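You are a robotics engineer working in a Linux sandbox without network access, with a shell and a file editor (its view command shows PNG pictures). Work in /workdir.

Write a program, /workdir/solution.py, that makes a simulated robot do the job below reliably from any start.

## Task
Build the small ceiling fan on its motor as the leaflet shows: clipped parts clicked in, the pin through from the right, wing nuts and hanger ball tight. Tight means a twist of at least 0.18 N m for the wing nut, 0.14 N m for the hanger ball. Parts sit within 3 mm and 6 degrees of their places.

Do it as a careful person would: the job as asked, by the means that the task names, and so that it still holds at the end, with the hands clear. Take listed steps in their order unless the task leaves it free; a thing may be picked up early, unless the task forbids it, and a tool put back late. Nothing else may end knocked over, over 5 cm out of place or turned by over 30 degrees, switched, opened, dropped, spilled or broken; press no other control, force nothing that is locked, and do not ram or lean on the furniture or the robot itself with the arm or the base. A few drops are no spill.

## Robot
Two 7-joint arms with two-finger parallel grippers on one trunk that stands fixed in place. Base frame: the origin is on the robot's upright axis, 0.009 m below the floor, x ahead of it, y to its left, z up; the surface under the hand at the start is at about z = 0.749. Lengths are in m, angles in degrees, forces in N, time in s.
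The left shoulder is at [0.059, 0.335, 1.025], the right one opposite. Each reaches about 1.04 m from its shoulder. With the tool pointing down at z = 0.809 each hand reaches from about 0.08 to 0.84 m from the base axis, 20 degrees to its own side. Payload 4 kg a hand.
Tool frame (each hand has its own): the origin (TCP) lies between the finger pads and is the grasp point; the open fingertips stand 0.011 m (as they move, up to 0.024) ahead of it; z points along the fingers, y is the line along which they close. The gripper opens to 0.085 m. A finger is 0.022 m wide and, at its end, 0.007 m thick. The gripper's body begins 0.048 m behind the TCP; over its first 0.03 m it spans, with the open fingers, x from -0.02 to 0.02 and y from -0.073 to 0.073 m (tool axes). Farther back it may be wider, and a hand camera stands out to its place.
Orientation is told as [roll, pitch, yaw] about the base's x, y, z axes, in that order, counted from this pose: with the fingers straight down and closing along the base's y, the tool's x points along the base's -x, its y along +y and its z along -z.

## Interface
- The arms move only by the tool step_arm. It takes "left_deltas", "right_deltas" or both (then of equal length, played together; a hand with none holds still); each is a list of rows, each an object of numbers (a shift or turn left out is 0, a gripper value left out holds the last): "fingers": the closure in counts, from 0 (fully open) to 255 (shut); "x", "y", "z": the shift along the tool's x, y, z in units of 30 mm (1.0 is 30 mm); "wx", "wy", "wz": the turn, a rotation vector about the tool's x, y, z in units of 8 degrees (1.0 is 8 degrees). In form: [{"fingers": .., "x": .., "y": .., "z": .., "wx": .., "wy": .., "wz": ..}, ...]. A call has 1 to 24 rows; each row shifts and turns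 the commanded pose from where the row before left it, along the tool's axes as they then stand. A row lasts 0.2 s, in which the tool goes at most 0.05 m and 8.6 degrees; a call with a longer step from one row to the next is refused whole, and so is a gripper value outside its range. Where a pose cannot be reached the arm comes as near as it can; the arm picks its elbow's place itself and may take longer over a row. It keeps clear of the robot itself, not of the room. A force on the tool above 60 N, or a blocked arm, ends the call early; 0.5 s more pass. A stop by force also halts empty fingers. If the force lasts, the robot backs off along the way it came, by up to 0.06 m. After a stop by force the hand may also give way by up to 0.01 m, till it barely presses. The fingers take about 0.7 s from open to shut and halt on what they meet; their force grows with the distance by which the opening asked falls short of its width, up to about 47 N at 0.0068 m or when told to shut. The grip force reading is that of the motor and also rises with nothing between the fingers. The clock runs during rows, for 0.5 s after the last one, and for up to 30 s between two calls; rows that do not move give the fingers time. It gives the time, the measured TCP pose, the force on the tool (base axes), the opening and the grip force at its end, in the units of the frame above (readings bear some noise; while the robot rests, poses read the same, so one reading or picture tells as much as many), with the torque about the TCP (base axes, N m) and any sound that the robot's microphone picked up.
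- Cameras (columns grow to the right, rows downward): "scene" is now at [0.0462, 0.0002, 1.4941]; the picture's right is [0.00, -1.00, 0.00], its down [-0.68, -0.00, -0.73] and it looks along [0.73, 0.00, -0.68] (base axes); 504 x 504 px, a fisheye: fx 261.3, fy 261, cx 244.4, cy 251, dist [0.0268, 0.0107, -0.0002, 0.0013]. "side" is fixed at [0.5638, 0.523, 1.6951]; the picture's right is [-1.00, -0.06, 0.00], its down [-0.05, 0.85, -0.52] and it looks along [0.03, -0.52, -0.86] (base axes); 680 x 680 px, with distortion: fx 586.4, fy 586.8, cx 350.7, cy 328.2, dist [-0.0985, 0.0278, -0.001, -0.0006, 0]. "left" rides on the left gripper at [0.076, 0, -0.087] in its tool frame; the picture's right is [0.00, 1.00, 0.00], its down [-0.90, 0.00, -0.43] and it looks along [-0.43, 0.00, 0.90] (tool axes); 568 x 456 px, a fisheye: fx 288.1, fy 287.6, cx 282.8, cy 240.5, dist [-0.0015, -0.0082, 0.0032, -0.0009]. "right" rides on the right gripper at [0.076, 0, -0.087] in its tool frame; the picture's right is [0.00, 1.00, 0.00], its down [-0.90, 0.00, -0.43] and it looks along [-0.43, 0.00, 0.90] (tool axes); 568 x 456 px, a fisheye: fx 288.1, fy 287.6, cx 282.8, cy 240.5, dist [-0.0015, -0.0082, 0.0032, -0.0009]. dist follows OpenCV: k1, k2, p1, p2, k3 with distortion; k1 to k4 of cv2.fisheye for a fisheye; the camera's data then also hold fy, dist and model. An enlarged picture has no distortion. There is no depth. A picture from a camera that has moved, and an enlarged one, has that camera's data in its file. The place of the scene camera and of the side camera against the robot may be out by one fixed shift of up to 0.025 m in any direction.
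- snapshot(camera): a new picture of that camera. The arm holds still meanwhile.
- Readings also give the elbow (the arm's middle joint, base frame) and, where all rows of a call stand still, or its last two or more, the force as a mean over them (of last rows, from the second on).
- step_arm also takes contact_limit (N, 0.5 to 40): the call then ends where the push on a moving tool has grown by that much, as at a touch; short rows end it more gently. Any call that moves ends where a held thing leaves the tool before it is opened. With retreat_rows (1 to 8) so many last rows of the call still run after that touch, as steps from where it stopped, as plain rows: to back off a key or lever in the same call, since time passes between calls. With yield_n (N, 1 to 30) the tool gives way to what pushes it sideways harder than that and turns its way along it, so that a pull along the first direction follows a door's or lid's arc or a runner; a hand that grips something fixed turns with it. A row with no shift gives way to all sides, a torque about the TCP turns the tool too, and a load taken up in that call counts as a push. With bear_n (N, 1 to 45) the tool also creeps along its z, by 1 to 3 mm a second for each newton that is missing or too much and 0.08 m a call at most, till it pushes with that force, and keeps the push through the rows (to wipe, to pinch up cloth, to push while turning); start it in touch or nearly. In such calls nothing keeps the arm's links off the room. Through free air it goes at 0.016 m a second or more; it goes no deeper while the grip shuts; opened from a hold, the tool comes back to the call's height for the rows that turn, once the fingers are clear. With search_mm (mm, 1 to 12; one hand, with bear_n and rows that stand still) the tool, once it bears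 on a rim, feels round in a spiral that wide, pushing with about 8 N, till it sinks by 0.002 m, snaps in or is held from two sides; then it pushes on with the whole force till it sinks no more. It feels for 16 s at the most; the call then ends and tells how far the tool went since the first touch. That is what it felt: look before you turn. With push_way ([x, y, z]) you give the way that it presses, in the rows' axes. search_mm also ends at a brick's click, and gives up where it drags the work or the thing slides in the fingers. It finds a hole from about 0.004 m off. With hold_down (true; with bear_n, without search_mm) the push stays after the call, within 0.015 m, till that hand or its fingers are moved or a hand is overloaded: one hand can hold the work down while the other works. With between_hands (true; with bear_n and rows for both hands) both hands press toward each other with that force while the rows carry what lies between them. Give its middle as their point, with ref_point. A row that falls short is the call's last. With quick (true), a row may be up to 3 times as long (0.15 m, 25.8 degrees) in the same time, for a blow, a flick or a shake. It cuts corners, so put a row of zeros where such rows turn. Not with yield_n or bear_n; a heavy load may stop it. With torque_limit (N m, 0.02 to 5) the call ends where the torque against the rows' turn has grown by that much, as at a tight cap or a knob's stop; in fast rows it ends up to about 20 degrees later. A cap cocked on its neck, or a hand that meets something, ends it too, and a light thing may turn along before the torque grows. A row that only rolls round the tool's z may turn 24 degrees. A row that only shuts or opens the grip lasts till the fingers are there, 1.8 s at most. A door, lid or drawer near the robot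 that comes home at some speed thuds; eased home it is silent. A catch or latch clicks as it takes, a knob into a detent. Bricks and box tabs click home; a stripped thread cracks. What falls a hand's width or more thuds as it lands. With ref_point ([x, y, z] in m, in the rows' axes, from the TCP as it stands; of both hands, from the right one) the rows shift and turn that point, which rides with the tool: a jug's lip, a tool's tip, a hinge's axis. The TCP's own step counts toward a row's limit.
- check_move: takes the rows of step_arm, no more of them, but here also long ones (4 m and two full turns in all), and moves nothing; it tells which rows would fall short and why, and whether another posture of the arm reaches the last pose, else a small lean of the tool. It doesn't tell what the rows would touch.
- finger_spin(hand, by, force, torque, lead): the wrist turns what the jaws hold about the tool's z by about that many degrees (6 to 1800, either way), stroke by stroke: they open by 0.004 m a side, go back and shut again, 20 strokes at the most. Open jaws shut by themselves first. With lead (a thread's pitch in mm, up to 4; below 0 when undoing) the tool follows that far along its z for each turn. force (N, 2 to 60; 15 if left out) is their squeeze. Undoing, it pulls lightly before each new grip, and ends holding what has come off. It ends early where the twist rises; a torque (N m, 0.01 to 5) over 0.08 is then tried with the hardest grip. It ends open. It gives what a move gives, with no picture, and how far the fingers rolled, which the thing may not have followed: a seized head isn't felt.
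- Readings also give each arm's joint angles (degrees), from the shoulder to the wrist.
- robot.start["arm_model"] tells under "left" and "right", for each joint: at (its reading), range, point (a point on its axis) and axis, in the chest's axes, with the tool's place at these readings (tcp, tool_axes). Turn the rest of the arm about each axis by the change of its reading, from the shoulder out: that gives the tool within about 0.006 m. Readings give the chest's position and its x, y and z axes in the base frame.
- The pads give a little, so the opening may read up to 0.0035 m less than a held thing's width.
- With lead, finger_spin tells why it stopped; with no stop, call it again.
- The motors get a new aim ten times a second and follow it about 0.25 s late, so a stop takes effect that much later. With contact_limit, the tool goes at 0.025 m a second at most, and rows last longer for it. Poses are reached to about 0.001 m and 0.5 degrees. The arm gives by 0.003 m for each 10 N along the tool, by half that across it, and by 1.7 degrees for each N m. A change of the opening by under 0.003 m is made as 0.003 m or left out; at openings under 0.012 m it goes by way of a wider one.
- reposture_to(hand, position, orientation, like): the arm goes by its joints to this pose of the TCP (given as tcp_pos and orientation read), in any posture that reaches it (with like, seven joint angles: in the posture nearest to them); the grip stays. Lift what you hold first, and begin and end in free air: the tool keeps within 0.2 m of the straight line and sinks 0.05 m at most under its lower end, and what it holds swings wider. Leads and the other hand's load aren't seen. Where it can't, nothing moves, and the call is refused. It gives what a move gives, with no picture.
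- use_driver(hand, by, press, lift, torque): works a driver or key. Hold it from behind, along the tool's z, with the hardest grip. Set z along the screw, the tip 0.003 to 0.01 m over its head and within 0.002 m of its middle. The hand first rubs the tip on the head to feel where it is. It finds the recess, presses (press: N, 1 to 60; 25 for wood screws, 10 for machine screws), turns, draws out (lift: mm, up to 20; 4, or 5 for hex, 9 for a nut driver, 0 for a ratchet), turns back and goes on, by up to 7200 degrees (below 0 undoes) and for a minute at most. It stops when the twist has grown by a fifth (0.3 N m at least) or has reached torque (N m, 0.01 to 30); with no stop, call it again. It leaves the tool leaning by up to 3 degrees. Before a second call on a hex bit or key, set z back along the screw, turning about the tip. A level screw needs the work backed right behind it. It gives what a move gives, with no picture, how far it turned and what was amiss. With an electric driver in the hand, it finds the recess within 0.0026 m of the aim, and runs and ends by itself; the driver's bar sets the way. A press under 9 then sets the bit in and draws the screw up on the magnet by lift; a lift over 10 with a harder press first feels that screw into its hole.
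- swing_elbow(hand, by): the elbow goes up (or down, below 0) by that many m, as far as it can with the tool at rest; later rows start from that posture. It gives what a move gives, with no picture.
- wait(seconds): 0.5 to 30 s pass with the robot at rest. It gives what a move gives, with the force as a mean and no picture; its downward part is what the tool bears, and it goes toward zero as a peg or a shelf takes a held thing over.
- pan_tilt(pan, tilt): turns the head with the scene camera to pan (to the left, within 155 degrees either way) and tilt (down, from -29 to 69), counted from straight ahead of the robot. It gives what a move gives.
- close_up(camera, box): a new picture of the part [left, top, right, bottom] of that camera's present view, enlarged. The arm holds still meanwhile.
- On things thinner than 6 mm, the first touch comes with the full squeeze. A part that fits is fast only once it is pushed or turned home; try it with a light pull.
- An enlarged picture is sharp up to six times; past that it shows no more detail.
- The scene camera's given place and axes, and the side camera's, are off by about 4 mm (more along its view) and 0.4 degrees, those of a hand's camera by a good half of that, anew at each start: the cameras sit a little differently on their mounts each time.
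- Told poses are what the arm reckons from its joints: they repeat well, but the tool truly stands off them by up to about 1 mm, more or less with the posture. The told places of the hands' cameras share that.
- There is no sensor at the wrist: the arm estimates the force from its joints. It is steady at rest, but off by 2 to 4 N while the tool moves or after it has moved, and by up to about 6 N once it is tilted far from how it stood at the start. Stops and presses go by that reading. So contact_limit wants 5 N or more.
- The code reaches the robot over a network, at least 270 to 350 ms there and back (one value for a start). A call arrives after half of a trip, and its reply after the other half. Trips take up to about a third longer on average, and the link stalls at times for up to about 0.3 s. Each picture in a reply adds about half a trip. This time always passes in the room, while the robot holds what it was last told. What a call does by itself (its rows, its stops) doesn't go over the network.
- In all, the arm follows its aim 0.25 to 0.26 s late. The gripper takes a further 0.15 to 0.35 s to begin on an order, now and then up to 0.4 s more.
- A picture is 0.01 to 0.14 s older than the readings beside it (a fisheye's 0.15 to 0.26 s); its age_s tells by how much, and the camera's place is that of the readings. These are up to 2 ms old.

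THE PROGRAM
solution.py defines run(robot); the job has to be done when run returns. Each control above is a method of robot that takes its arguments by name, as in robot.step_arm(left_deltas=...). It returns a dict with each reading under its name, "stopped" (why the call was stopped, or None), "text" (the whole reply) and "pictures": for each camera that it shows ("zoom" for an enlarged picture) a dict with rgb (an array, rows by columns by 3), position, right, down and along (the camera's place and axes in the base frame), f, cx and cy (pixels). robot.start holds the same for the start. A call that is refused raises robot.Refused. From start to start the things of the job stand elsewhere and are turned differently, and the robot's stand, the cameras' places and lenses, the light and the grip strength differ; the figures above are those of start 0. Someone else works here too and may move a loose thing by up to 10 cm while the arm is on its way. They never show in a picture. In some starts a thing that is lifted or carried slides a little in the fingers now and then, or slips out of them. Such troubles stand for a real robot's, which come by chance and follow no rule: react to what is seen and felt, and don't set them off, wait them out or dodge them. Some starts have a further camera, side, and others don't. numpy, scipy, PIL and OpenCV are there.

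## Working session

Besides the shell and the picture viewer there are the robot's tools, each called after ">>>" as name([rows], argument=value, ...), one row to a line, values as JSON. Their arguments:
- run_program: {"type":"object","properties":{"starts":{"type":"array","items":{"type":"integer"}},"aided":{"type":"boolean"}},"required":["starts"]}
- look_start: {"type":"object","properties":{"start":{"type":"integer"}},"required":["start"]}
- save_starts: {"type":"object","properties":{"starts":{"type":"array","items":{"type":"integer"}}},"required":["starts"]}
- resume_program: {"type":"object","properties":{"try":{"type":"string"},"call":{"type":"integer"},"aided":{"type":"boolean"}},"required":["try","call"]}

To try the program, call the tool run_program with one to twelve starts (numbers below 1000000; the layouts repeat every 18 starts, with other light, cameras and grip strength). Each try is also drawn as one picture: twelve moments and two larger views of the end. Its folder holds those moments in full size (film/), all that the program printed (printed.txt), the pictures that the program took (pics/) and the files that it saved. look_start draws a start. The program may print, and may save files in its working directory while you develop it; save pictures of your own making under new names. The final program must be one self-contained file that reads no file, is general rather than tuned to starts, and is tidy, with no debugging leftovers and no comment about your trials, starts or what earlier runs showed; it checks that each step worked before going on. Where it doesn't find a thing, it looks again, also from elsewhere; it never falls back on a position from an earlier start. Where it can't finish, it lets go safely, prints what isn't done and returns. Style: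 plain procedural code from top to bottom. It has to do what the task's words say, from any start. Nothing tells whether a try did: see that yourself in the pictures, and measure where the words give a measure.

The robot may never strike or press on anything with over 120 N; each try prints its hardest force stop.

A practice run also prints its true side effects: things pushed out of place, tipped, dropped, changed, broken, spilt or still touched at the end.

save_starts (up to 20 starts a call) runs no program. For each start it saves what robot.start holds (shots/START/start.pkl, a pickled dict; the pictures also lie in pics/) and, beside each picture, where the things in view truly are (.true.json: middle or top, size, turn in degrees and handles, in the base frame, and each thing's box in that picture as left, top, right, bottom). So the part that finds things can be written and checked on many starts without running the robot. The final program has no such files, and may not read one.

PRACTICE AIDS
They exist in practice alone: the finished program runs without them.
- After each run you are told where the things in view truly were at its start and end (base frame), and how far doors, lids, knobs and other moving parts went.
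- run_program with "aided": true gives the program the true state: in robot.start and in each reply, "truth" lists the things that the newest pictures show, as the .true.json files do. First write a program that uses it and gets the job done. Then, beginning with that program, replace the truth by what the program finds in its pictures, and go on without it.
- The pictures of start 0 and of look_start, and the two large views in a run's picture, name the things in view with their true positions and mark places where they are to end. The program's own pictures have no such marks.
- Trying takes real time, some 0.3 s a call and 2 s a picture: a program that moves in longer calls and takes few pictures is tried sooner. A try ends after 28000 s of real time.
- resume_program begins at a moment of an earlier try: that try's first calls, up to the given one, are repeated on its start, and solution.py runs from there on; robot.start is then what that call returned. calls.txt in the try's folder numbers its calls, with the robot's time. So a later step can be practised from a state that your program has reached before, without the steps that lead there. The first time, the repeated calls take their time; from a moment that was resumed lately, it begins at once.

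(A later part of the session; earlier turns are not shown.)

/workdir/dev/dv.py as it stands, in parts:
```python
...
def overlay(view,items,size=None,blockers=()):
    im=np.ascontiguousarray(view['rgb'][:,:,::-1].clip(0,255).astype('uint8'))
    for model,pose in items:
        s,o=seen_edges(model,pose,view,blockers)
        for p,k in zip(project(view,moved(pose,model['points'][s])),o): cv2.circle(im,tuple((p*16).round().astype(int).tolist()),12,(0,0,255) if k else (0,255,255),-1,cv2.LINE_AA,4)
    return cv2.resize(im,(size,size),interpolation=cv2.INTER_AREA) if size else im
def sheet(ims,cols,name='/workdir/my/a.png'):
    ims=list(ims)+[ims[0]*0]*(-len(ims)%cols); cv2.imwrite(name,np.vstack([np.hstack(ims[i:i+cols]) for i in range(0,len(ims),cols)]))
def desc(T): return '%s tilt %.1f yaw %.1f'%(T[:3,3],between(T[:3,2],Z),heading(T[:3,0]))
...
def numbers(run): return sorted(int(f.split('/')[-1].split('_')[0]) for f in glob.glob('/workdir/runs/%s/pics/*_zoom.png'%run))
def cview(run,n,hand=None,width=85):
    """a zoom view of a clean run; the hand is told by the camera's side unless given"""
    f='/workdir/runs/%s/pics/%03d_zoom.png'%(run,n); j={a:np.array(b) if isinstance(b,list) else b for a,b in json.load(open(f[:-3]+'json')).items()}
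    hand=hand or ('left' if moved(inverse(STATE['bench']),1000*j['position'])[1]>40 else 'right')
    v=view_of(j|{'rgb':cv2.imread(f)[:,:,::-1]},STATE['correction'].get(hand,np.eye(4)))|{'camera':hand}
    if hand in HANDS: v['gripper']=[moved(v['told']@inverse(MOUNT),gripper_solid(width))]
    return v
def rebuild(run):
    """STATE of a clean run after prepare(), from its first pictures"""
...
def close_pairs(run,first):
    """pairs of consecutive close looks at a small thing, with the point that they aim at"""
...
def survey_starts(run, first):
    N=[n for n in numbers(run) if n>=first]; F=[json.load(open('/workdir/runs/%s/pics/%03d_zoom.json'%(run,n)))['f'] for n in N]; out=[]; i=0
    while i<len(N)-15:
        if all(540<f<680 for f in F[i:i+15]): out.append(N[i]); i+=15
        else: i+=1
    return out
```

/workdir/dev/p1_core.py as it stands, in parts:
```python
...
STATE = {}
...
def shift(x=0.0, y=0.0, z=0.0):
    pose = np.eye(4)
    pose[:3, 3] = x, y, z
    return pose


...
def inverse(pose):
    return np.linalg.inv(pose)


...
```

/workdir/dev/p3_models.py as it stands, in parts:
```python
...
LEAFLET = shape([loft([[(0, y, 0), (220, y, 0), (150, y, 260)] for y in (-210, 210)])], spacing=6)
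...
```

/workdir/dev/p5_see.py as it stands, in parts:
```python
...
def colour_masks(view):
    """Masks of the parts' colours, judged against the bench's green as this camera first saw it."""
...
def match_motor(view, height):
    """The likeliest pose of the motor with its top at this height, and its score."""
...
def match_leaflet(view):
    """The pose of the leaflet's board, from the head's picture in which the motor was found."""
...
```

>>> run_program(starts=[294407,129146,527532,504551,592551,193032,484353,313121,616237,78211,511901,424902])

```text
start 294407: the program ran to its end; ended at 2792 s after 1460 calls; force stops 0; side effects: none; picture: runs/073_start294407/film.png
truly, at the start (base frame, m): small blade middle [0.522, 0.276, 0.749], turned 84.0 degrees; blade clamp middle [0.728, -0.327, 0.747], turned -9.0 degrees; small blade middle [0.611, 0.265, 0.749], turned 84.0 degrees; blade clamp middle [0.724, -0.381, 0.747], turned -6.0 degrees; small blade middle [0.767, 0.144, 0.745], turned -2.0 degrees; blade clamp middle [0.718, -0.437, 0.747], turned -6.0 degrees; small blade middle [0.879, 0.238, 0.735], turned -8.0 degrees; blade clamp middle [0.712, -0.493, 0.747], turned -6.0 degrees; short downrod middle [0.576, -0.313, 0.799], turned -96.0 degrees; clevis pin middle [0.557, -0.357, 0.743], turned 135.0 degrees; yoke cover middle [0.436, -0.323, 0.758], turned 134.0 degrees; ceiling canopy middle [0.512, -0.6, 0.747], turned 161.0 degrees; wing nut middle [0.669, -0.261, 0.737], turned -174.0 degrees; wing nut middle [0.664, -0.378, 0.737], turned -43.0 degrees; wing nut middle [0.65, -0.328, 0.737], turned -40.0 degrees; wing nut middle [0.594, -0.459, 0.737], turned 50.0 degrees
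truly, at the end (base frame, m): small blade middle [0.734, -0.195, 0.786], turned -52.0 degrees; blade clamp middle [0.691, -0.142, 0.791], turned 128.0 degrees; small blade middle [0.761, 0.02, 0.786], turned 36.0 degrees; blade clamp middle [0.571, -0.126, 0.791], turned 36.0 degrees; small blade middle [0.544, 0.049, 0.786], turned 127.0 degrees; blade clamp middle [0.585, -0.005, 0.791], turned 127.0 degrees; small blade middle [0.515, -0.167, 0.786], turned -144.0 degrees; blade clamp middle [0.706, -0.021, 0.791], turned 37.0 degrees; short downrod middle [0.638, -0.074, 0.846], turned 81.0 degrees; clevis pin middle [0.638, -0.075, 0.802], turned -97.0 degrees; yoke cover middle [0.638, -0.074, 0.811], turned 132.0 degrees; ceiling canopy middle [0.638, -0.074, 0.856], turned -130.0 degrees; wing nut middle [0.691, -0.142, 0.803], turned 110.0 degrees; wing nut middle [0.706, -0.021, 0.803], turned 138.0 degrees; wing nut middle [0.57, -0.127, 0.803], turned 117.0 degrees; wing nut middle [0.585, -0.006, 0.803], turned 141.0 degrees
The fan is built.

start 129146: the program ran to its end; ended at 3199 s after 1809 calls; force stops 0; side effects: none; picture: runs/073_start129146/film.png
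truly, at the start (base frame, m): small blade middle [0.492, 0.35, 0.742], turned 79.0 degrees; blade clamp middle [0.763, -0.285, 0.753], turned 0.0 degrees; small blade middle [0.62, 0.295, 0.754], turned 86.0 degrees; blade clamp middle [0.763, -0.346, 0.753], turned -4.0 degrees; small blade middle [0.663, 0.11, 0.741], turned 175.0 degrees; blade clamp middle [0.758, -0.411, 0.753], turned -12.0 degrees; small blade middle [0.811, 0.25, 0.748], turned -173.0 degrees; blade clamp middle [0.756, -0.458, 0.753], turned -4.0 degrees; short downrod middle [0.611, -0.285, 0.804], turned -94.0 degrees; clevis pin middle [0.491, -0.269, 0.742], turned 12.0 degrees; yoke cover middle [0.461, -0.169, 0.764], turned -33.0 degrees; ceiling canopy middle [0.486, -0.485, 0.753], turned 13.0 degrees; wing nut middle [0.753, -0.231, 0.743], turned 32.0 degrees; wing nut middle [0.663, -0.304, 0.743], turned 158.0 degrees; wing nut middle [0.691, -0.364, 0.743], turned -70.0 degrees; wing nut middle [0.654, -0.485, 0.743], turned -93.0 degrees
truly, at the end (base frame, m): small blade middle [0.781, 0.057, 0.791], turned 40.0 degrees; blade clamp middle [0.598, -0.099, 0.797], turned 39.0 degrees; small blade middle [0.545, -0.143, 0.791], turned -140.0 degrees; blade clamp middle [0.607, 0.022, 0.797], turned -50.0 degrees; small blade middle [0.563, 0.076, 0.791], turned 129.0 degrees; blade clamp middle [0.719, -0.109, 0.797], turned -50.0 degrees; small blade middle [0.764, -0.16, 0.791], turned -50.0 degrees; blade clamp middle [0.728, 0.013, 0.797], turned 40.0 degrees; short downrod middle [0.663, -0.043, 0.851], turned 83.0 degrees; clevis pin middle [0.663, -0.045, 0.808], turned -94.0 degrees; yoke cover middle [0.663, -0.043, 0.817], turned 100.0 degrees; ceiling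 canopy middle [0.663, -0.043, 0.862], turned 140.0 degrees; wing nut middle [0.597, -0.099, 0.809], turned 94.0 degrees; wing nut middle [0.719, -0.108, 0.809], turned 104.0 degrees; wing nut middle [0.607, 0.022, 0.809], turned -88.0 degrees; wing nut middle [0.728, 0.013, 0.809], turned -146.0 degrees
Setback: the terminal block has moved.
Setback: the terminal block is not where it was.
Setback: the pin has slipped out.
Setback: the yoke cover has slipped out.
The fan is built.

start 527532: the program ran to its end; ended at 3662 s after 1981 calls; force stops 0; side effects: none; picture: runs/073_start527532/film.png
truly, at the start (base frame, m): small blade middle [0.508, 0.302, 0.754], turned -73.0 degrees; blade clamp middle [0.774, -0.216, 0.758], turned -4.0 degrees; small blade middle [0.634, 0.371, 0.759], turned 86.0 degrees; blade clamp middle [0.774, -0.29, 0.758], turned -3.0 degrees; small blade middle [0.724, 0.364, 0.759], turned 86.0 degrees; blade clamp middle [0.766, -0.329, 0.758], turned -8.0 degrees; small blade middle [0.909, 0.396, 0.746], turned 145.0 degrees; blade clamp middle [0.761, -0.384, 0.758], turned -4.0 degrees; short downrod middle [0.619, -0.209, 0.809], turned -94.0 degrees; clevis pin middle [0.709, -0.153, 0.747], turned -109.0 degrees; yoke cover middle [0.487, -0.178, 0.769], turned 105.0 degrees; ceiling canopy middle [0.501, -0.322, 0.758], turned 94.0 degrees; wing nut middle [0.87, -0.209, 0.748], turned -171.0 degrees; wing nut middle [0.816, -0.168, 0.75], turned -6.0 degrees; wing nut middle [0.68, -0.353, 0.748], turned -5.0 degrees; wing nut middle [0.804, -0.443, 0.748], turned -97.0 degrees
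truly, at the end (base frame, m): small blade middle [0.793, 0.13, 0.796], turned 38.0 degrees; blade clamp middle [0.729, -0.033, 0.802], turned -50.0 degrees; small blade middle [0.554, -0.067, 0.796], turned -141.0 degrees; blade clamp middle [0.739, 0.088, 0.802], turned 39.0 degrees; small blade middle [0.575, 0.152, 0.796], turned 129.0 degrees; blade clamp middle [0.608, -0.022, 0.802], turned 39.0 degrees; small blade middle [0.772, -0.087, 0.796], turned -50.0 degrees; blade clamp middle [0.618, 0.098, 0.802], turned -51.0 degrees; short downrod middle [0.673, 0.033, 0.856], turned 84.0 degrees; clevis pin middle [0.673, 0.031, 0.813], turned -94.0 degrees; yoke cover middle [0.673, 0.032, 0.822], turned 140.0 degrees; ceiling canopy middle [0.673, 0.032, 0.867], turned -109.0 degrees; wing nut middle [0.728, -0.033, 0.814], turned 114.0 degrees; wing nut middle [0.607, -0.023, 0.814], turned 24.0 degrees; wing nut middle [0.739, 0.088, 0.814], turned 109.0 degrees; wing nut middle [0.618, 0.098, 0.814], turned 80.0 degrees
Setback: the capacitor has slipped out.
Setback: the wing nut has slipped out.
Setback: the wing nut is not yet tight.
Setback: the downrod has slipped out.
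Setback: the canopy has slipped out.
The fan is built.

start 504551: the program ran to its end; ended at 3536 s after 1800 calls; force stops 0; side effects: none; picture: runs/073_start504551/film.png
truly, at the start (base frame, m): small blade middle [0.533, 0.272, 0.767], turned 88.0 degrees; blade clamp middle [0.79, -0.313, 0.765], turned 2.0 degrees; small blade middle [0.556, 0.125, 0.753], turned -1.0 degrees; blade clamp middle [0.782, -0.37, 0.765], turned -4.0 degrees; small blade middle [0.713, 0.265, 0.767], turned 88.0 degrees; blade clamp middle [0.785, -0.435, 0.765], turned -2.0 degrees; small blade middle [0.849, 0.183, 0.754], turned 73.0 degrees; blade clamp middle [0.782, -0.48, 0.765], turned -2.0 degrees; short downrod middle [0.632, -0.311, 0.817], turned -92.0 degrees; clevis pin middle [0.609, -0.378, 0.761], turned -77.0 degrees; yoke cover middle [0.538, -0.278, 0.776], turned 169.0 degrees; ceiling canopy middle [0.884, -0.5, 0.765], turned -11.0 degrees; wing nut middle [0.766, -0.235, 0.755], turned -162.0 degrees; wing nut middle [0.698, -0.325, 0.755], turned 127.0 degrees; wing nut middle [0.722, -0.443, 0.755], turned 127.0 degrees; wing nut middle [0.662, -0.491, 0.755], turned 172.0 degrees
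truly, at the end (base frame, m): small blade middle [0.792, 0.035, 0.804], turned 40.0 degrees; blade clamp middle [0.613, -0.125, 0.809], turned 41.0 degrees; small blade middle [0.573, 0.048, 0.804], turned 131.0 degrees; blade clamp middle [0.618, -0.004, 0.809], turned -49.0 degrees; small blade middle [0.562, -0.172, 0.804], turned -137.0 degrees; blade clamp middle [0.734, -0.132, 0.809], turned -48.0 degrees; small blade middle [0.78, -0.182, 0.804], turned -48.0 degrees; blade clamp middle [0.74, -0.009, 0.809], turned 41.0 degrees; short downrod middle [0.676, -0.067, 0.864], turned 86.0 degrees; clevis pin middle [0.676, -0.069, 0.82], turned -92.0 degrees; yoke cover middle [0.676, -0.068, 0.829], turned -8.0 degrees; ceiling canopy middle [0.676, -0.067, 0.874], turned 61.0 degrees; wing nut middle [0.74, -0.01, 0.821], turned 20.0 degrees; wing nut middle [0.613, -0.126, 0.821], turned -8.0 degrees; wing nut middle [0.734, -0.131, 0.821], turned 171.0 degrees; wing nut middle [0.618, -0.004, 0.821], turned 144.0 degrees
Setback: the terminal block is not home.
Setback: the blade had to be drawn out first.
Setback: the fingers did not get hold of the blade.
Setback: the blade has slipped out.
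Setback: the blade had to be drawn out first.
The fan is built.

start 592551: the program ran to its end; ended at 3458 s after 1757 calls; force stops 0; side effects: none; picture: runs/073_start592551/film.png
truly, at the start (base frame, m): small blade middle [0.545, 0.268, 0.753], turned 87.0 degrees; blade clamp middle [0.79, -0.31, 0.751], turned -5.0 degrees; small blade middle [0.635, 0.263, 0.753], turned 87.0 degrees; blade clamp middle [0.785, -0.378, 0.751], turned -4.0 degrees; small blade middle [0.725, 0.258, 0.753], turned 87.0 degrees; blade clamp middle [0.779, -0.429, 0.751], turned 5.0 degrees; small blade middle [0.84, -0.067, 0.739], turned -93.0 degrees; blade clamp middle [0.776, -0.487, 0.751], turned -2.0 degrees; short downrod middle [0.632, -0.317, 0.803], turned -93.0 degrees; clevis pin middle [0.709, -0.328, 0.741], turned 150.0 degrees; yoke cover middle [0.626, -0.23, 0.762], turned -170.0 degrees; ceiling canopy middle [0.576, -0.581, 0.751], turned 118.0 degrees; wing nut middle [0.768, -0.24, 0.741], turned -17.0 degrees; wing nut middle [0.71, -0.37, 0.743], turned -3.0 degrees; wing nut middle [0.702, -0.443, 0.743], turned -7.0 degrees; wing nut middle [0.598, -0.462, 0.743], turned -20.0 degrees
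truly, at the end (base frame, m): small blade middle [0.564, -0.176, 0.79], turned -139.0 degrees; blade clamp middle [0.738, -0.139, 0.795], turned -49.0 degrees; small blade middle [0.799, 0.026, 0.79], turned 39.0 degrees; blade clamp middle [0.616, -0.13, 0.795], turned 41.0 degrees; small blade middle [0.58, 0.044, 0.79], turned 130.0 degrees; blade clamp middle [0.624, -0.01, 0.795], turned -50.0 degrees; small blade middle [0.782, -0.191, 0.79], turned -50.0 degrees; blade clamp middle [0.746, -0.017, 0.795], turned 40.0 degrees; short downrod middle [0.681, -0.074, 0.85], turned 85.0 degrees; clevis pin middle [0.681, -0.075, 0.806], turned -94.0 degrees; yoke cover middle [0.681, -0.074, 0.815], turned 131.0 degrees; ceiling canopy middle [0.681, -0.074, 0.86], turned 92.0 degrees; wing nut middle [0.616, -0.131, 0.807], turned 96.0 degrees; wing nut middle [0.737, -0.139, 0.807], turned 178.0 degrees; wing nut middle [0.624, -0.009, 0.807], turned 178.0 degrees; wing nut middle [0.746, -0.017, 0.807], turned 173.0 degrees
Setback: the fingers did not get hold of the wing nut.
Setback: the wing nut is not where it was.
Setback: the blade had to be drawn out first.
Setback: the blade had to be drawn out first.
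Setback: the blade had to be drawn out first.
Setback: the blade had to be drawn out first.
The fan is built.

start 193032: the program ran to its end; ended at 3414 s after 1772 calls; force stops 0; side effects: none; picture: runs/073_start193032/film.png
truly, at the start (base frame, m): small blade middle [0.519, 0.289, 0.752], turned 89.0 degrees; blade clamp middle [0.782, -0.291, 0.75], turned -1.0 degrees; small blade middle [0.864, -0.032, 0.738], turned -87.0 degrees; blade clamp middle [0.786, -0.352, 0.75], turned -1.0 degrees; small blade middle [0.661, 0.242, 0.748], turned 126.0 degrees; blade clamp middle [0.784, -0.409, 0.75], turned -4.0 degrees; small blade middle [0.883, 0.294, 0.738], turned -73.0 degrees; blade clamp middle [0.779, -0.459, 0.75], turned -1.0 degrees; short downrod middle [0.627, -0.293, 0.802], turned -91.0 degrees; clevis pin middle [0.656, -0.385, 0.741], turned 37.0 degrees; yoke cover middle [0.509, -0.262, 0.761], turned 12.0 degrees; ceiling canopy middle [0.473, -0.419, 0.75], turned -6.0 degrees; wing nut middle [0.729, -0.211, 0.74], turned 52.0 degrees; wing nut middle [0.707, -0.309, 0.74], turned -94.0 degrees; wing nut middle [0.705, -0.363, 0.74], turned -72.0 degrees; wing nut middle [0.693, -0.439, 0.74], turned 105.0 degrees
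truly, at the end (base frame, m): small blade middle [0.781, 0.056, 0.789], turned 41.0 degrees; blade clamp middle [0.726, -0.111, 0.794], turned -48.0 degrees; small blade middle [0.563, 0.066, 0.789], turned 131.0 degrees; blade clamp middle [0.605, -0.107, 0.794], turned 42.0 degrees; small blade middle [0.554, -0.154, 0.789], turned -137.0 degrees; blade clamp middle [0.608, 0.014, 0.794], turned -48.0 degrees; small blade middle [0.772, -0.162, 0.789], turned -48.0 degrees; blade clamp middle [0.73, 0.01, 0.794], turned 41.0 degrees; short downrod middle [0.667, -0.049, 0.849], turned 87.0 degrees; clevis pin middle [0.667, -0.05, 0.805], turned -90.0 degrees; yoke cover middle [0.667, -0.049, 0.814], turned 15.0 degrees; ceiling canopy middle [0.667, -0.049, 0.859], turned -89.0 degrees; wing nut middle [0.608, 0.014, 0.806], turned 116.0 degrees; wing nut middle [0.604, -0.107, 0.806], turned 103.0 degrees; wing nut middle [0.726, -0.111, 0.806], turned 54.0 degrees; wing nut middle [0.73, 0.01, 0.806], turned 99.0 degrees
Setback: the blade had to be drawn out first.
Setback: the blade had to be drawn out first.
Setback: the clamp has slipped out.
Setback: the wing nut has moved.
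Setback: the wing nut has moved.
The fan is built.

start 484353: the program ran to its end; ended at 3000 s after 1562 calls; force stops 0; side effects: none; picture: runs/073_start484353/film.png
truly, at the start (base frame, m): small blade middle [0.545, 0.268, 0.762], turned 87.0 degrees; blade clamp middle [0.79, -0.31, 0.761], turned -5.0 degrees; small blade middle [0.635, 0.263, 0.762], turned 87.0 degrees; blade clamp middle [0.785, -0.378, 0.761], turned -4.0 degrees; small blade middle [0.725, 0.258, 0.762], turned 87.0 degrees; blade clamp middle [0.779, -0.429, 0.761], turned 5.0 degrees; small blade middle [0.84, -0.067, 0.748], turned -93.0 degrees; blade clamp middle [0.776, -0.487, 0.761], turned -2.0 degrees; short downrod middle [0.632, -0.317, 0.812], turned -93.0 degrees; clevis pin middle [0.709, -0.328, 0.75], turned 150.0 degrees; yoke cover middle [0.626, -0.23, 0.772], turned -170.0 degrees; ceiling canopy middle [0.576, -0.581, 0.761], turned 118.0 degrees; wing nut middle [0.768, -0.24, 0.75], turned -17.0 degrees; wing nut middle [0.71, -0.37, 0.753], turned -3.0 degrees; wing nut middle [0.702, -0.443, 0.753], turned -7.0 degrees; wing nut middle [0.598, -0.462, 0.753], turned -20.0 degrees
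truly, at the end (base frame, m): small blade middle [0.564, -0.175, 0.799], turned -139.0 degrees; blade clamp middle [0.616, -0.13, 0.805], turned 41.0 degrees; small blade middle [0.799, 0.026, 0.799], turned 39.0 degrees; blade clamp middle [0.738, -0.139, 0.805], turned -49.0 degrees; small blade middle [0.58, 0.043, 0.799], turned 130.0 degrees; blade clamp middle [0.624, -0.01, 0.805], turned -50.0 degrees; small blade middle [0.783, -0.19, 0.799], turned -49.0 degrees; blade clamp middle [0.746, -0.017, 0.805], turned 40.0 degrees; short downrod middle [0.681, -0.074, 0.859], turned -96.0 degrees; clevis pin middle [0.681, -0.075, 0.816], turned -94.0 degrees; yoke cover middle [0.681, -0.074, 0.825], turned -57.0 degrees; ceiling canopy middle [0.681, -0.074, 0.87], turned 114.0 degrees; wing nut middle [0.737, -0.139, 0.817], turned 173.0 degrees; wing nut middle [0.616, -0.131, 0.817], turned 151.0 degrees; wing nut middle [0.624, -0.009, 0.817], turned 177.0 degrees; wing nut middle [0.746, -0.017, 0.817], turned 8.0 degrees
Setback: the blade had to be drawn out first.
Setback: the blade had to be drawn out first.
Setback: the blade had to be drawn out first.
Setback: the blade had to be drawn out first.
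The fan is built.

start 313121: the program ran to its end; ended at 3321 s after 1743 calls; force stops 0; side effects: none; picture: runs/073_start313121/film.png
truly, at the start (base frame, m): small blade middle [0.533, 0.272, 0.759], turned 88.0 degrees; blade clamp middle [0.79, -0.313, 0.757], turned 2.0 degrees; small blade middle [0.556, 0.125, 0.745], turned -1.0 degrees; blade clamp middle [0.782, -0.37, 0.757], turned -4.0 degrees; small blade middle [0.713, 0.265, 0.759], turned 88.0 degrees; blade clamp middle [0.785, -0.436, 0.757], turned -2.0 degrees; small blade middle [0.849, 0.182, 0.746], turned 73.0 degrees; blade clamp middle [0.782, -0.48, 0.757], turned -2.0 degrees; short downrod middle [0.632, -0.311, 0.809], turned -92.0 degrees; clevis pin middle [0.609, -0.378, 0.752], turned -77.0 degrees; yoke cover middle [0.538, -0.278, 0.768], turned 169.0 degrees; ceiling canopy middle [0.883, -0.5, 0.757], turned -11.0 degrees; wing nut middle [0.766, -0.235, 0.747], turned -163.0 degrees; wing nut middle [0.698, -0.325, 0.747], turned 127.0 degrees; wing nut middle [0.722, -0.443, 0.747], turned 127.0 degrees; wing nut middle [0.662, -0.491, 0.747], turned 172.0 degrees
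truly, at the end (base frame, m): small blade middle [0.792, 0.035, 0.796], turned 40.0 degrees; blade clamp middle [0.734, -0.132, 0.801], turned -47.0 degrees; small blade middle [0.572, 0.048, 0.796], turned 131.0 degrees; blade clamp middle [0.613, -0.126, 0.801], turned 43.0 degrees; small blade middle [0.562, -0.172, 0.796], turned -138.0 degrees; blade clamp middle [0.618, -0.004, 0.801], turned 131.0 degrees; small blade middle [0.78, -0.183, 0.796], turned -48.0 degrees; blade clamp middle [0.74, -0.01, 0.801], turned 41.0 degrees; short downrod middle [0.676, -0.068, 0.856], turned 86.0 degrees; clevis pin middle [0.676, -0.069, 0.812], turned -93.0 degrees; yoke cover middle [0.676, -0.068, 0.821], turned -115.0 degrees; ceiling canopy middle [0.675, -0.067, 0.866], turned 76.0 degrees; wing nut middle [0.74, -0.01, 0.813], turned 120.0 degrees; wing nut middle [0.613, -0.126, 0.813], turned -69.0 degrees; wing nut middle [0.734, -0.131, 0.813], turned -159.0 degrees; wing nut middle [0.618, -0.004, 0.813], turned 123.0 degrees
Setback: the blade had to be drawn out first.
Setback: the clamp has slipped out.
Setback: the pin has slipped out.
The fan is built.

start 616237: the program ran to its end; ended at 3128 s after 1708 calls; force stops 0; side effects: none; picture: runs/073_start616237/film.png
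truly, at the start (base frame, m): small blade middle [0.526, 0.257, 0.753], turned 88.0 degrees; blade clamp middle [0.777, -0.328, 0.752], turned -2.0 degrees; small blade middle [0.678, 0.093, 0.74], turned -3.0 degrees; blade clamp middle [0.775, -0.384, 0.752], turned -2.0 degrees; small blade middle [0.706, 0.25, 0.753], turned 88.0 degrees; blade clamp middle [0.769, -0.443, 0.752], turned -1.0 degrees; small blade middle [0.884, 0.221, 0.74], turned 157.0 degrees; blade clamp middle [0.77, -0.496, 0.752], turned -2.0 degrees; short downrod middle [0.622, -0.326, 0.803], turned -92.0 degrees; clevis pin middle [0.65, -0.464, 0.741], turned 86.0 degrees; yoke cover middle [0.501, -0.308, 0.763], turned 11.0 degrees; ceiling canopy middle [0.547, -0.6, 0.752], turned -153.0 degrees; wing nut middle [0.731, -0.274, 0.742], turned 100.0 degrees; wing nut middle [0.665, -0.299, 0.742], turned -133.0 degrees; wing nut middle [0.688, -0.402, 0.744], turned -12.0 degrees; wing nut middle [0.559, -0.493, 0.742], turned 25.0 degrees
truly, at the end (base frame, m): small blade middle [0.783, 0.019, 0.79], turned 41.0 degrees; blade clamp middle [0.724, -0.147, 0.796], turned -48.0 degrees; small blade middle [0.564, 0.033, 0.79], turned 130.0 degrees; blade clamp middle [0.604, -0.14, 0.796], turned 43.0 degrees; small blade middle [0.77, -0.199, 0.79], turned -49.0 degrees; blade clamp middle [0.609, -0.02, 0.796], turned -50.0 degrees; small blade middle [0.551, -0.186, 0.79], turned -138.0 degrees; blade clamp middle [0.731, -0.025, 0.796], turned 42.0 degrees; short downrod middle [0.667, -0.083, 0.85], turned -94.0 degrees; clevis pin middle [0.667, -0.084, 0.807], turned -93.0 degrees; yoke cover middle [0.667, -0.083, 0.816], turned 139.0 degrees; ceiling canopy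 middle [0.667, -0.083, 0.861], turned -157.0 degrees; wing nut middle [0.603, -0.141, 0.808], turned 105.0 degrees; wing nut middle [0.724, -0.147, 0.808], turned -24.0 degrees; wing nut middle [0.609, -0.019, 0.808], turned 17.0 degrees; wing nut middle [0.731, -0.025, 0.808], turned 101.0 degrees
Setback: the yoke cover has slipped out.
Setback: the pin has slipped out.
The fan is built.

start 78211: the program ran to its end; ended at 8247 s after 3311 calls; force stops 0; side effects: none; picture: runs/073_start78211/film.png
truly, at the start (base frame, m): small blade middle [0.463, 0.28, 0.757], turned -87.0 degrees; blade clamp middle [0.748, -0.272, 0.762], turned -2.0 degrees; small blade middle [0.586, 0.309, 0.763], turned 88.0 degrees; blade clamp middle [0.746, -0.328, 0.762], turned -2.0 degrees; small blade middle [0.676, 0.305, 0.763], turned 88.0 degrees; blade clamp middle [0.743, -0.375, 0.762], turned 3.0 degrees; small blade middle [0.766, 0.301, 0.763], turned 88.0 degrees; blade clamp middle [0.741, -0.44, 0.762], turned -2.0 degrees; short downrod middle [0.593, -0.271, 0.813], turned -92.0 degrees; clevis pin middle [0.631, -0.428, 0.751], turned 165.0 degrees; yoke cover middle [0.436, -0.046, 0.773], turned 134.0 degrees; ceiling canopy middle [0.513, -0.508, 0.762], turned 47.0 degrees; wing nut middle [0.606, -0.153, 0.751], turned -172.0 degrees; wing nut middle [0.661, -0.219, 0.751], turned 136.0 degrees; wing nut middle [0.802, -0.397, 0.751], turned -84.0 degrees; wing nut middle [0.86, -0.39, 0.751], turned -163.0 degrees
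truly, at the end (base frame, m): small blade middle [0.534, 0.088, 0.8], turned 130.0 degrees; blade clamp middle [0.696, -0.092, 0.806], turned -48.0 degrees; small blade middle [0.522, -0.131, 0.8], turned -138.0 degrees; blade clamp middle [0.574, -0.086, 0.806], turned 42.0 degrees; small blade middle [0.753, 0.075, 0.8], turned 41.0 degrees; blade clamp middle [0.579, 0.036, 0.806], turned -49.0 degrees; small blade middle [0.741, -0.143, 0.8], turned -49.0 degrees; blade clamp middle [0.701, 0.03, 0.806], turned 42.0 degrees; short downrod middle [0.593, -0.271, 0.813], turned -92.0 degrees; clevis pin middle [0.631, -0.428, 0.751], turned 165.0 degrees; yoke cover middle [0.436, -0.046, 0.773], turned 134.0 degrees; ceiling canopy middle [0.513, -0.508, 0.762], turned 47.0 degrees; wing nut middle [0.695, -0.091, 0.818], turned -37.0 degrees; wing nut middle [0.573, -0.086, 0.818], turned -3.0 degrees; wing nut middle [0.579, 0.036, 0.818], turned 150.0 degrees; wing nut middle [0.86, -0.39, 0.751], turned -163.0 degrees
Setback: the capacitor has moved.
Setback: the capacitor is not where it was.
Setback: the capacitor has slipped out.
Setback: the wing nut is not where it was.
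Setback: the wing nut has moved.
Setback: the wing nut is not where it was.
Setback: the wing nut has moved.
Setback: the wing nut is not where it was.
Setback: the wing nut is not where it was.
Setback: the wing nut is not where it was.
Setback: the wing nut has moved.
Setback: the wing nut is not where it was.
Setback: the wing nut cannot be looked at.
Setback: the wing nut cannot be looked at.
Setback: the wing nut cannot be looked at.
Setback: the wing nut cannot be looked at.
Setback: the wing nut is not where it was.
Setback: the wing nut is not where it was.
Setback: the wing nut has moved.
Setback: the wing nut is not where it was.
Setback: the wing nut is not where it was.
Setback: the wing nut cannot be looked at.
Setback: the wing nut cannot be looked at.
Setback: the wing nut cannot be looked at.
Setback: the wing nut is not where it was.
Setback: the wing nut can be neither taken nor drawn out.
Not done: wing nut, downrod, pin, yoke cover, canopy, hanger ball.

start 511901: the program ran to its end; ended at 2758 s after 1465 calls; force stops 0; side effects: none; picture: runs/073_start511901/film.png
truly, at the start (base frame, m): small blade middle [0.522, 0.276, 0.752], turned 84.0 degrees; blade clamp middle [0.728, -0.327, 0.75], turned -9.0 degrees; small blade middle [0.611, 0.265, 0.752], turned 84.0 degrees; blade clamp middle [0.724, -0.381, 0.75], turned -6.0 degrees; small blade middle [0.767, 0.144, 0.748], turned -2.0 degrees; blade clamp middle [0.718, -0.437, 0.75], turned -6.0 degrees; small blade middle [0.879, 0.238, 0.738], turned -8.0 degrees; blade clamp middle [0.712, -0.493, 0.75], turned -6.0 degrees; short downrod middle [0.576, -0.313, 0.802], turned -96.0 degrees; clevis pin middle [0.557, -0.357, 0.746], turned 135.0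 degrees; yoke cover middle [0.436, -0.323, 0.761], turned 134.0 degrees; ceiling canopy middle [0.512, -0.6, 0.75], turned 161.0 degrees; wing nut middle [0.669, -0.261, 0.74], turned -174.0 degrees; wing nut middle [0.664, -0.378, 0.74], turned -43.0 degrees; wing nut middle [0.65, -0.328, 0.74], turned -40.0 degrees; wing nut middle [0.594, -0.459, 0.74], turned 50.0 degrees
truly, at the end (base frame, m): small blade middle [0.734, -0.195, 0.789], turned -52.0 degrees; blade clamp middle [0.691, -0.141, 0.794], turned 128.0 degrees; small blade middle [0.761, 0.02, 0.789], turned 37.0 degrees; blade clamp middle [0.571, -0.126, 0.794], turned 37.0 degrees; small blade middle [0.545, 0.05, 0.789], turned 126.0 degrees; blade clamp middle [0.585, -0.006, 0.794], turned 126.0 degrees; small blade middle [0.515, -0.168, 0.789], turned -143.0 degrees; blade clamp middle [0.706, -0.021, 0.794], turned 36.0 degrees; short downrod middle [0.638, -0.074, 0.849], turned -98.0 degrees; clevis pin middle [0.638, -0.075, 0.805], turned -96.0 degrees; yoke cover middle [0.638, -0.074, 0.814], turned 131.0 degrees; ceiling canopy middle [0.638, -0.073, 0.859], turned 133.0 degrees; wing nut middle [0.691, -0.142, 0.806], turned -52.0 degrees; wing nut middle [0.706, -0.021, 0.806], turned 112.0 degrees; wing nut middle [0.57, -0.127, 0.806], turned -28.0 degrees; wing nut middle [0.585, -0.006, 0.806], turned 140.0 degrees
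The fan is built.

start 424902: the program ran to its end; ended at 3326 s after 1711 calls; force stops 0; side effects: none; picture: runs/073_start424902/film.png
truly, at the start (base frame, m): small blade middle [0.498, 0.401, 0.747], turned -92.0 degrees; blade clamp middle [0.766, -0.208, 0.755], turned -10.0 degrees; small blade middle [0.717, 0.412, 0.756], turned -81.0 degrees; blade clamp middle [0.762, -0.27, 0.755], turned -4.0 degrees; small blade middle [0.639, 0.198, 0.744], turned 176.0 degrees; blade clamp middle [0.762, -0.323, 0.755], turned -5.0 degrees; small blade middle [0.856, 0.218, 0.747], turned 73.0 degrees; blade clamp middle [0.754, -0.388, 0.755], turned -6.0 degrees; short downrod middle [0.611, -0.207, 0.806], turned -94.0 degrees; clevis pin middle [0.592, -0.165, 0.744], turned -175.0 degrees; yoke cover middle [0.484, -0.19, 0.766], turned -107.0 degrees; ceiling canopy middle [0.474, -0.308, 0.755], turned -91.0 degrees; wing nut middle [0.683, -0.131, 0.745], turned 57.0 degrees; wing nut middle [0.79, -0.154, 0.745], turned 76.0 degrees; wing nut middle [0.683, -0.343, 0.747], turned -33.0 degrees; wing nut middle [0.688, -0.398, 0.745], turned 29.0 degrees
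truly, at the end (base frame, m): small blade middle [0.764, -0.084, 0.793], turned -50.0 degrees; blade clamp middle [0.72, -0.032, 0.799], turned -50.0 degrees; small blade middle [0.545, -0.065, 0.793], turned -141.0 degrees; blade clamp middle [0.599, -0.021, 0.799], turned 40.0 degrees; small blade middle [0.566, 0.154, 0.793], turned 128.0 degrees; blade clamp middle [0.61, 0.1, 0.799], turned -51.0 degrees; small blade middle [0.785, 0.132, 0.793], turned 38.0 degrees; blade clamp middle [0.731, 0.09, 0.799], turned 39.0 degrees; short downrod middle [0.664, 0.034, 0.853], turned -97.0 degrees; clevis pin middle [0.664, 0.033, 0.81], turned -95.0 degrees; yoke cover middle [0.664, 0.034, 0.819], turned -33.0 degrees; ceiling canopy middle [0.664, 0.034, 0.864], turned 142.0 degrees; wing nut middle [0.599, -0.021, 0.811], turned 1.0 degrees; wing nut middle [0.73, 0.09, 0.811], turned 111.0 degrees; wing nut middle [0.72, -0.032, 0.811], turned 69.0 degrees; wing nut middle [0.609, 0.1, 0.811], turned 94.0 degrees
Setback: the blade had to be drawn out first.
Setback: the blade had to be drawn out first.
Setback: the blade had to be drawn out first.
Setback: the blade had to be drawn out first.
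The fan is built.
```

```bash
cd /workdir; python3 dev/near.py 073_start78211 860 -390 751 45 12 130 24 0 | cut -c1-600; cp my/a.png my/b.png; ./P <<'E'
from dv import *
r='073_start78211'; print(survey_starts(r,0))
P=[p for p in close_pairs(r,0) if p[0]>700]; print([(a,m.round().astype(int).tolist()) for a,b,m in P])
ims=[]
for a,b,m in P[-48:]:
    im=cv2.resize(cv2.imread('/workdir/runs/%s/pics/%03d_zoom.png'%(r,a)),(130,130),interpolation=cv2.INTER_AREA); cv2.putText(im,str(a),(3,14),0,.5,(0,255,255),1); ims.append(im)
sheet(ims,12); cv2.imwrite('/workdir/my/a.png',np.vstack([cv2.imread('/workdir/my/b.png'),cv2.imread('/workdir/my/a.png')]))
E
```

```text
75 [12, 114, 136, 322, 339, 343, 448, 468, 472, 553, 557, 572, 576, 669, 677, 681, 699, 802, 822, 983, 1619, 1623, 1639, 1734, 1750, 1754, 1832, 1836, 1848, 1852, 1939, 1943, 1960, 2039, 2059, 2139, 2149, 2156, 2172, 2314, 2334, 2396, 2403, 2415, 2420, 2458, 2467, 2593, 2613, 2707, 2711, 2723, 2727, 2784, 2792, 2811, 2897, 2918, 2987, 3003, 3007, 3078, 3085, 3097, 3101, 3146, 3166, 3231, 3239, 3251, 3255, 3354, 3358, 3373, 3378]
[49, 281, 511, 634, 762, 1580, 1695, 1793, 1900, 1999, 2107, 2274, 2554, 2858, 2948, 3078]
[(703, [847, 58, 756]), (712, [845, 44, 759]), (720, [499, -841, 751]), (729, [596, -853, 753]), (740, [810, 70, 749]), (751, [652, -199, 763]), (826, [970, 118, 760]), (835, [820, 44, 759]), (846, [951, 94, 810]), (854, [859, 58, 804]), (863, [478, -297, 756]), (871, [475, -294, 739]), (935, [662, -26, 808]), (1112, [747, -272, 759]), (1147, [743, -326, 759]), (1181, [741, -374, 759]), (1214, [739, -438, 759]), (1255, [605, -152, 759]), (1284, [496, -325, 753]), (1315, [815, -508, 752]), (1323, [693, -91, 803]), (1420, [693, -91, 816]), (1428, [660, -216, 755]), (1457, [492, -268, 759]), (1465, [574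, -86, 810]), (1561, [571, -86, 814]), (1569, [859, 50, 825]), (1644, [822, 59, 751]), (1652, [862, 79, 759]), (1660, [864, 58, 751]), (1668, [859, 66, 772]), (1686, [859, 68, 772]), (1758, [902, 81, 757]), (1766, [838, 61, 746]), (1774, [828, 50, 761]), (1856, [910, 80, 753]), (1865, [850, 61, 749]), (1873, [887, 70, 755]), (1881, [893, 53, 766]), (1889, [904, 49, 783]), (1964, [923, 41, 753]), (1972, [841, 57, 754]), (1980, [915, 54, 749]), (1988, [835, 41, 752]), (2063, [844, 55, 752]), (2071, [866, 57, 752]), (2079, [882, 71, 757]), (2087, [897, 62, 760]), (2095, [904, 45, 767]), (2176, [836, -878, 750]), (2187, [923, 71, 755]), (2195, [845, 58, 750]), (2204, [934, 55, 749]), (2212, [869, 57, 749]), (2223, [731, -827, 755]), (2231, [893, 71, 751]), (2239, [802, -393, 747]), (2247, [680, -496, 761]), (2255, [888, 52, 811]), (2338, [910, 82, 750]), (2346, [896, 70, 764]), (2424, [928, 89, 748]), (2432, [934, 54, 753]), (2440, [803, -395, 746]), (2448, [579, 38, 798]), (2543, [579, 35, 823]), (2617, [909, 75, 750]), (2625, [890, 80, 753]), (2633, [849, 57, 748]), (2641, [869, 70, 755]), (2650, [620, -410, 753]), (2658, [589, -369, 763]), (2731, [942, 48, 748]), (2815, [945, 85, 751]), (2823, [916, 78, 755]), (2831, [858, 56, 748]), (2839, [910, 55, 753]), (2847, [917, 46, 763]), (2922, [841, 58, 754]), (2940, [840, 48, 753]), (3011, [926, 75, 748]), (3019, [849, 57, 753]), (3027, [841, 41, 758]), (3170, [858, 59, 752]), (3178, [843, 45, 753]), (3262, [897, 55, 752]), (3270, [881, 56, 757]), (3278, [931, 55, 753]), (3286, [894, 72, 756]), (3294, [849, 61, 753]), (3302, [588, -369, 757]), (3382, [944, 52, 752]), (3393, [926, 44, 766])]
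```

View /workdir/my/a.png

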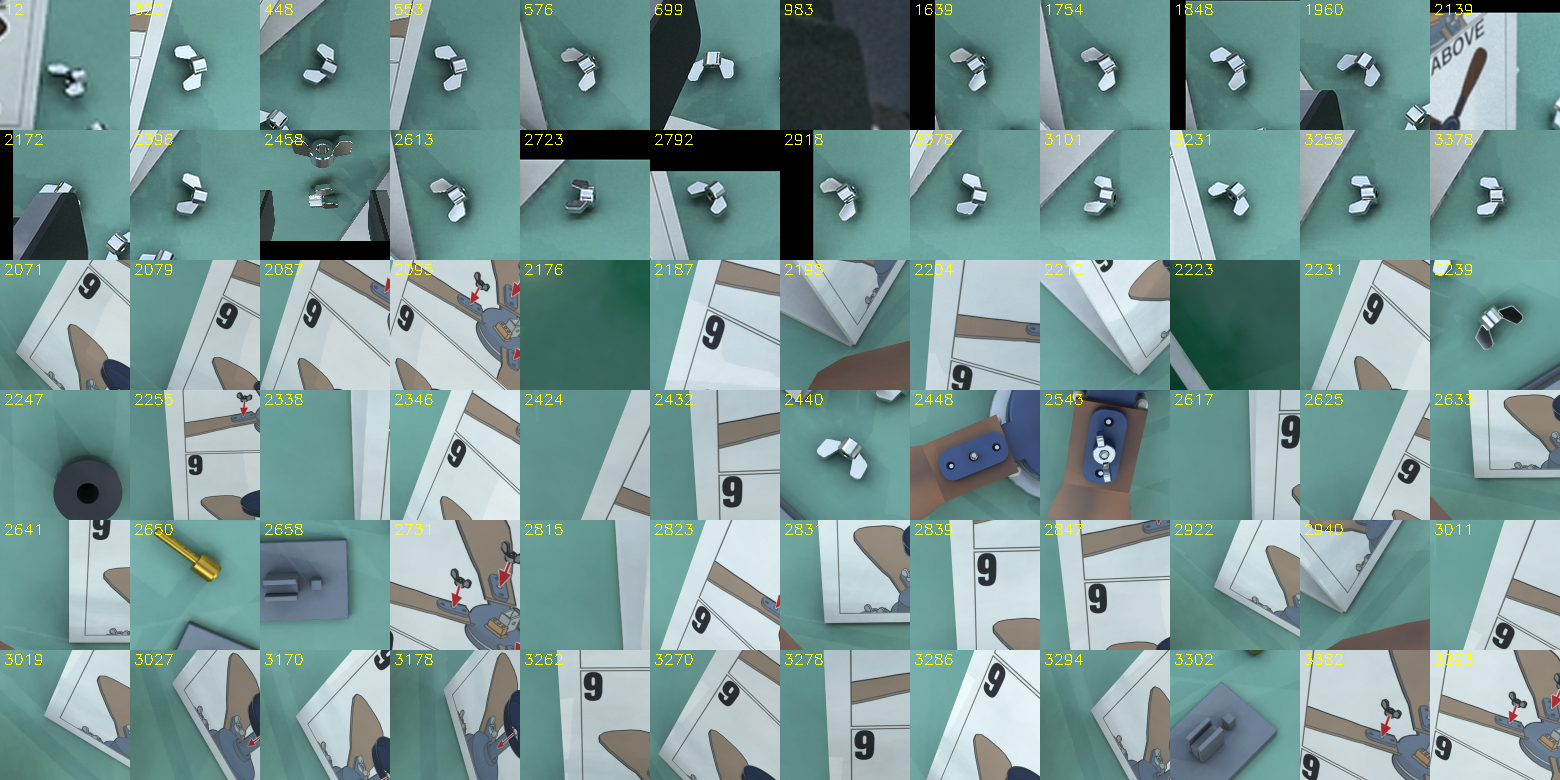

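```bash
cd /workdir; ./P <<'E'
from dv import *
r='073_start78211'; rebuild(r); N=numbers(r)
head=cview(r,N[0],'scene0'); L=match_leaflet(head); print(desc(inverse(STATE['bench'])@L),desc(inverse(STATE['bench'])@STATE['leaflet']))
m,_=match_motor(head,STATE['motor'][2,3]); v=head|{'pose':shift(*STATE['motor'][:3,3]-m[:3,3])@head['pose']}
w=colour_masks(v)['white']; f=ndimage.binary_fill_holes(w)
t=np.log(v['rgb']+8)-STATE['greens'][v['camera']]; red=t[...,0]-t[...,1]
sheet([overlay(v,[(LEAFLET,L)]),np.dstack([w*255,f*255,f*255]).astype('uint8'),cv2.applyColorMap(np.clip(red*600+60,0,255).astype('uint8'),cv2.COLORMAP_JET)],3)
E
```

```text
left 0.5689666315405131 [637.33 -28.18 797.66] tilt 0.0 yaw -2.4
right 0.6090263133613101 [637.54 -26.98 797.28] tilt 0.0 yaw -2.3
[ 180.54 -147.91   -0.  ] tilt 0.0 yaw 1.8 [ 175.83 -148.68   -0.  ] tilt 0.0 yaw 2.1
```

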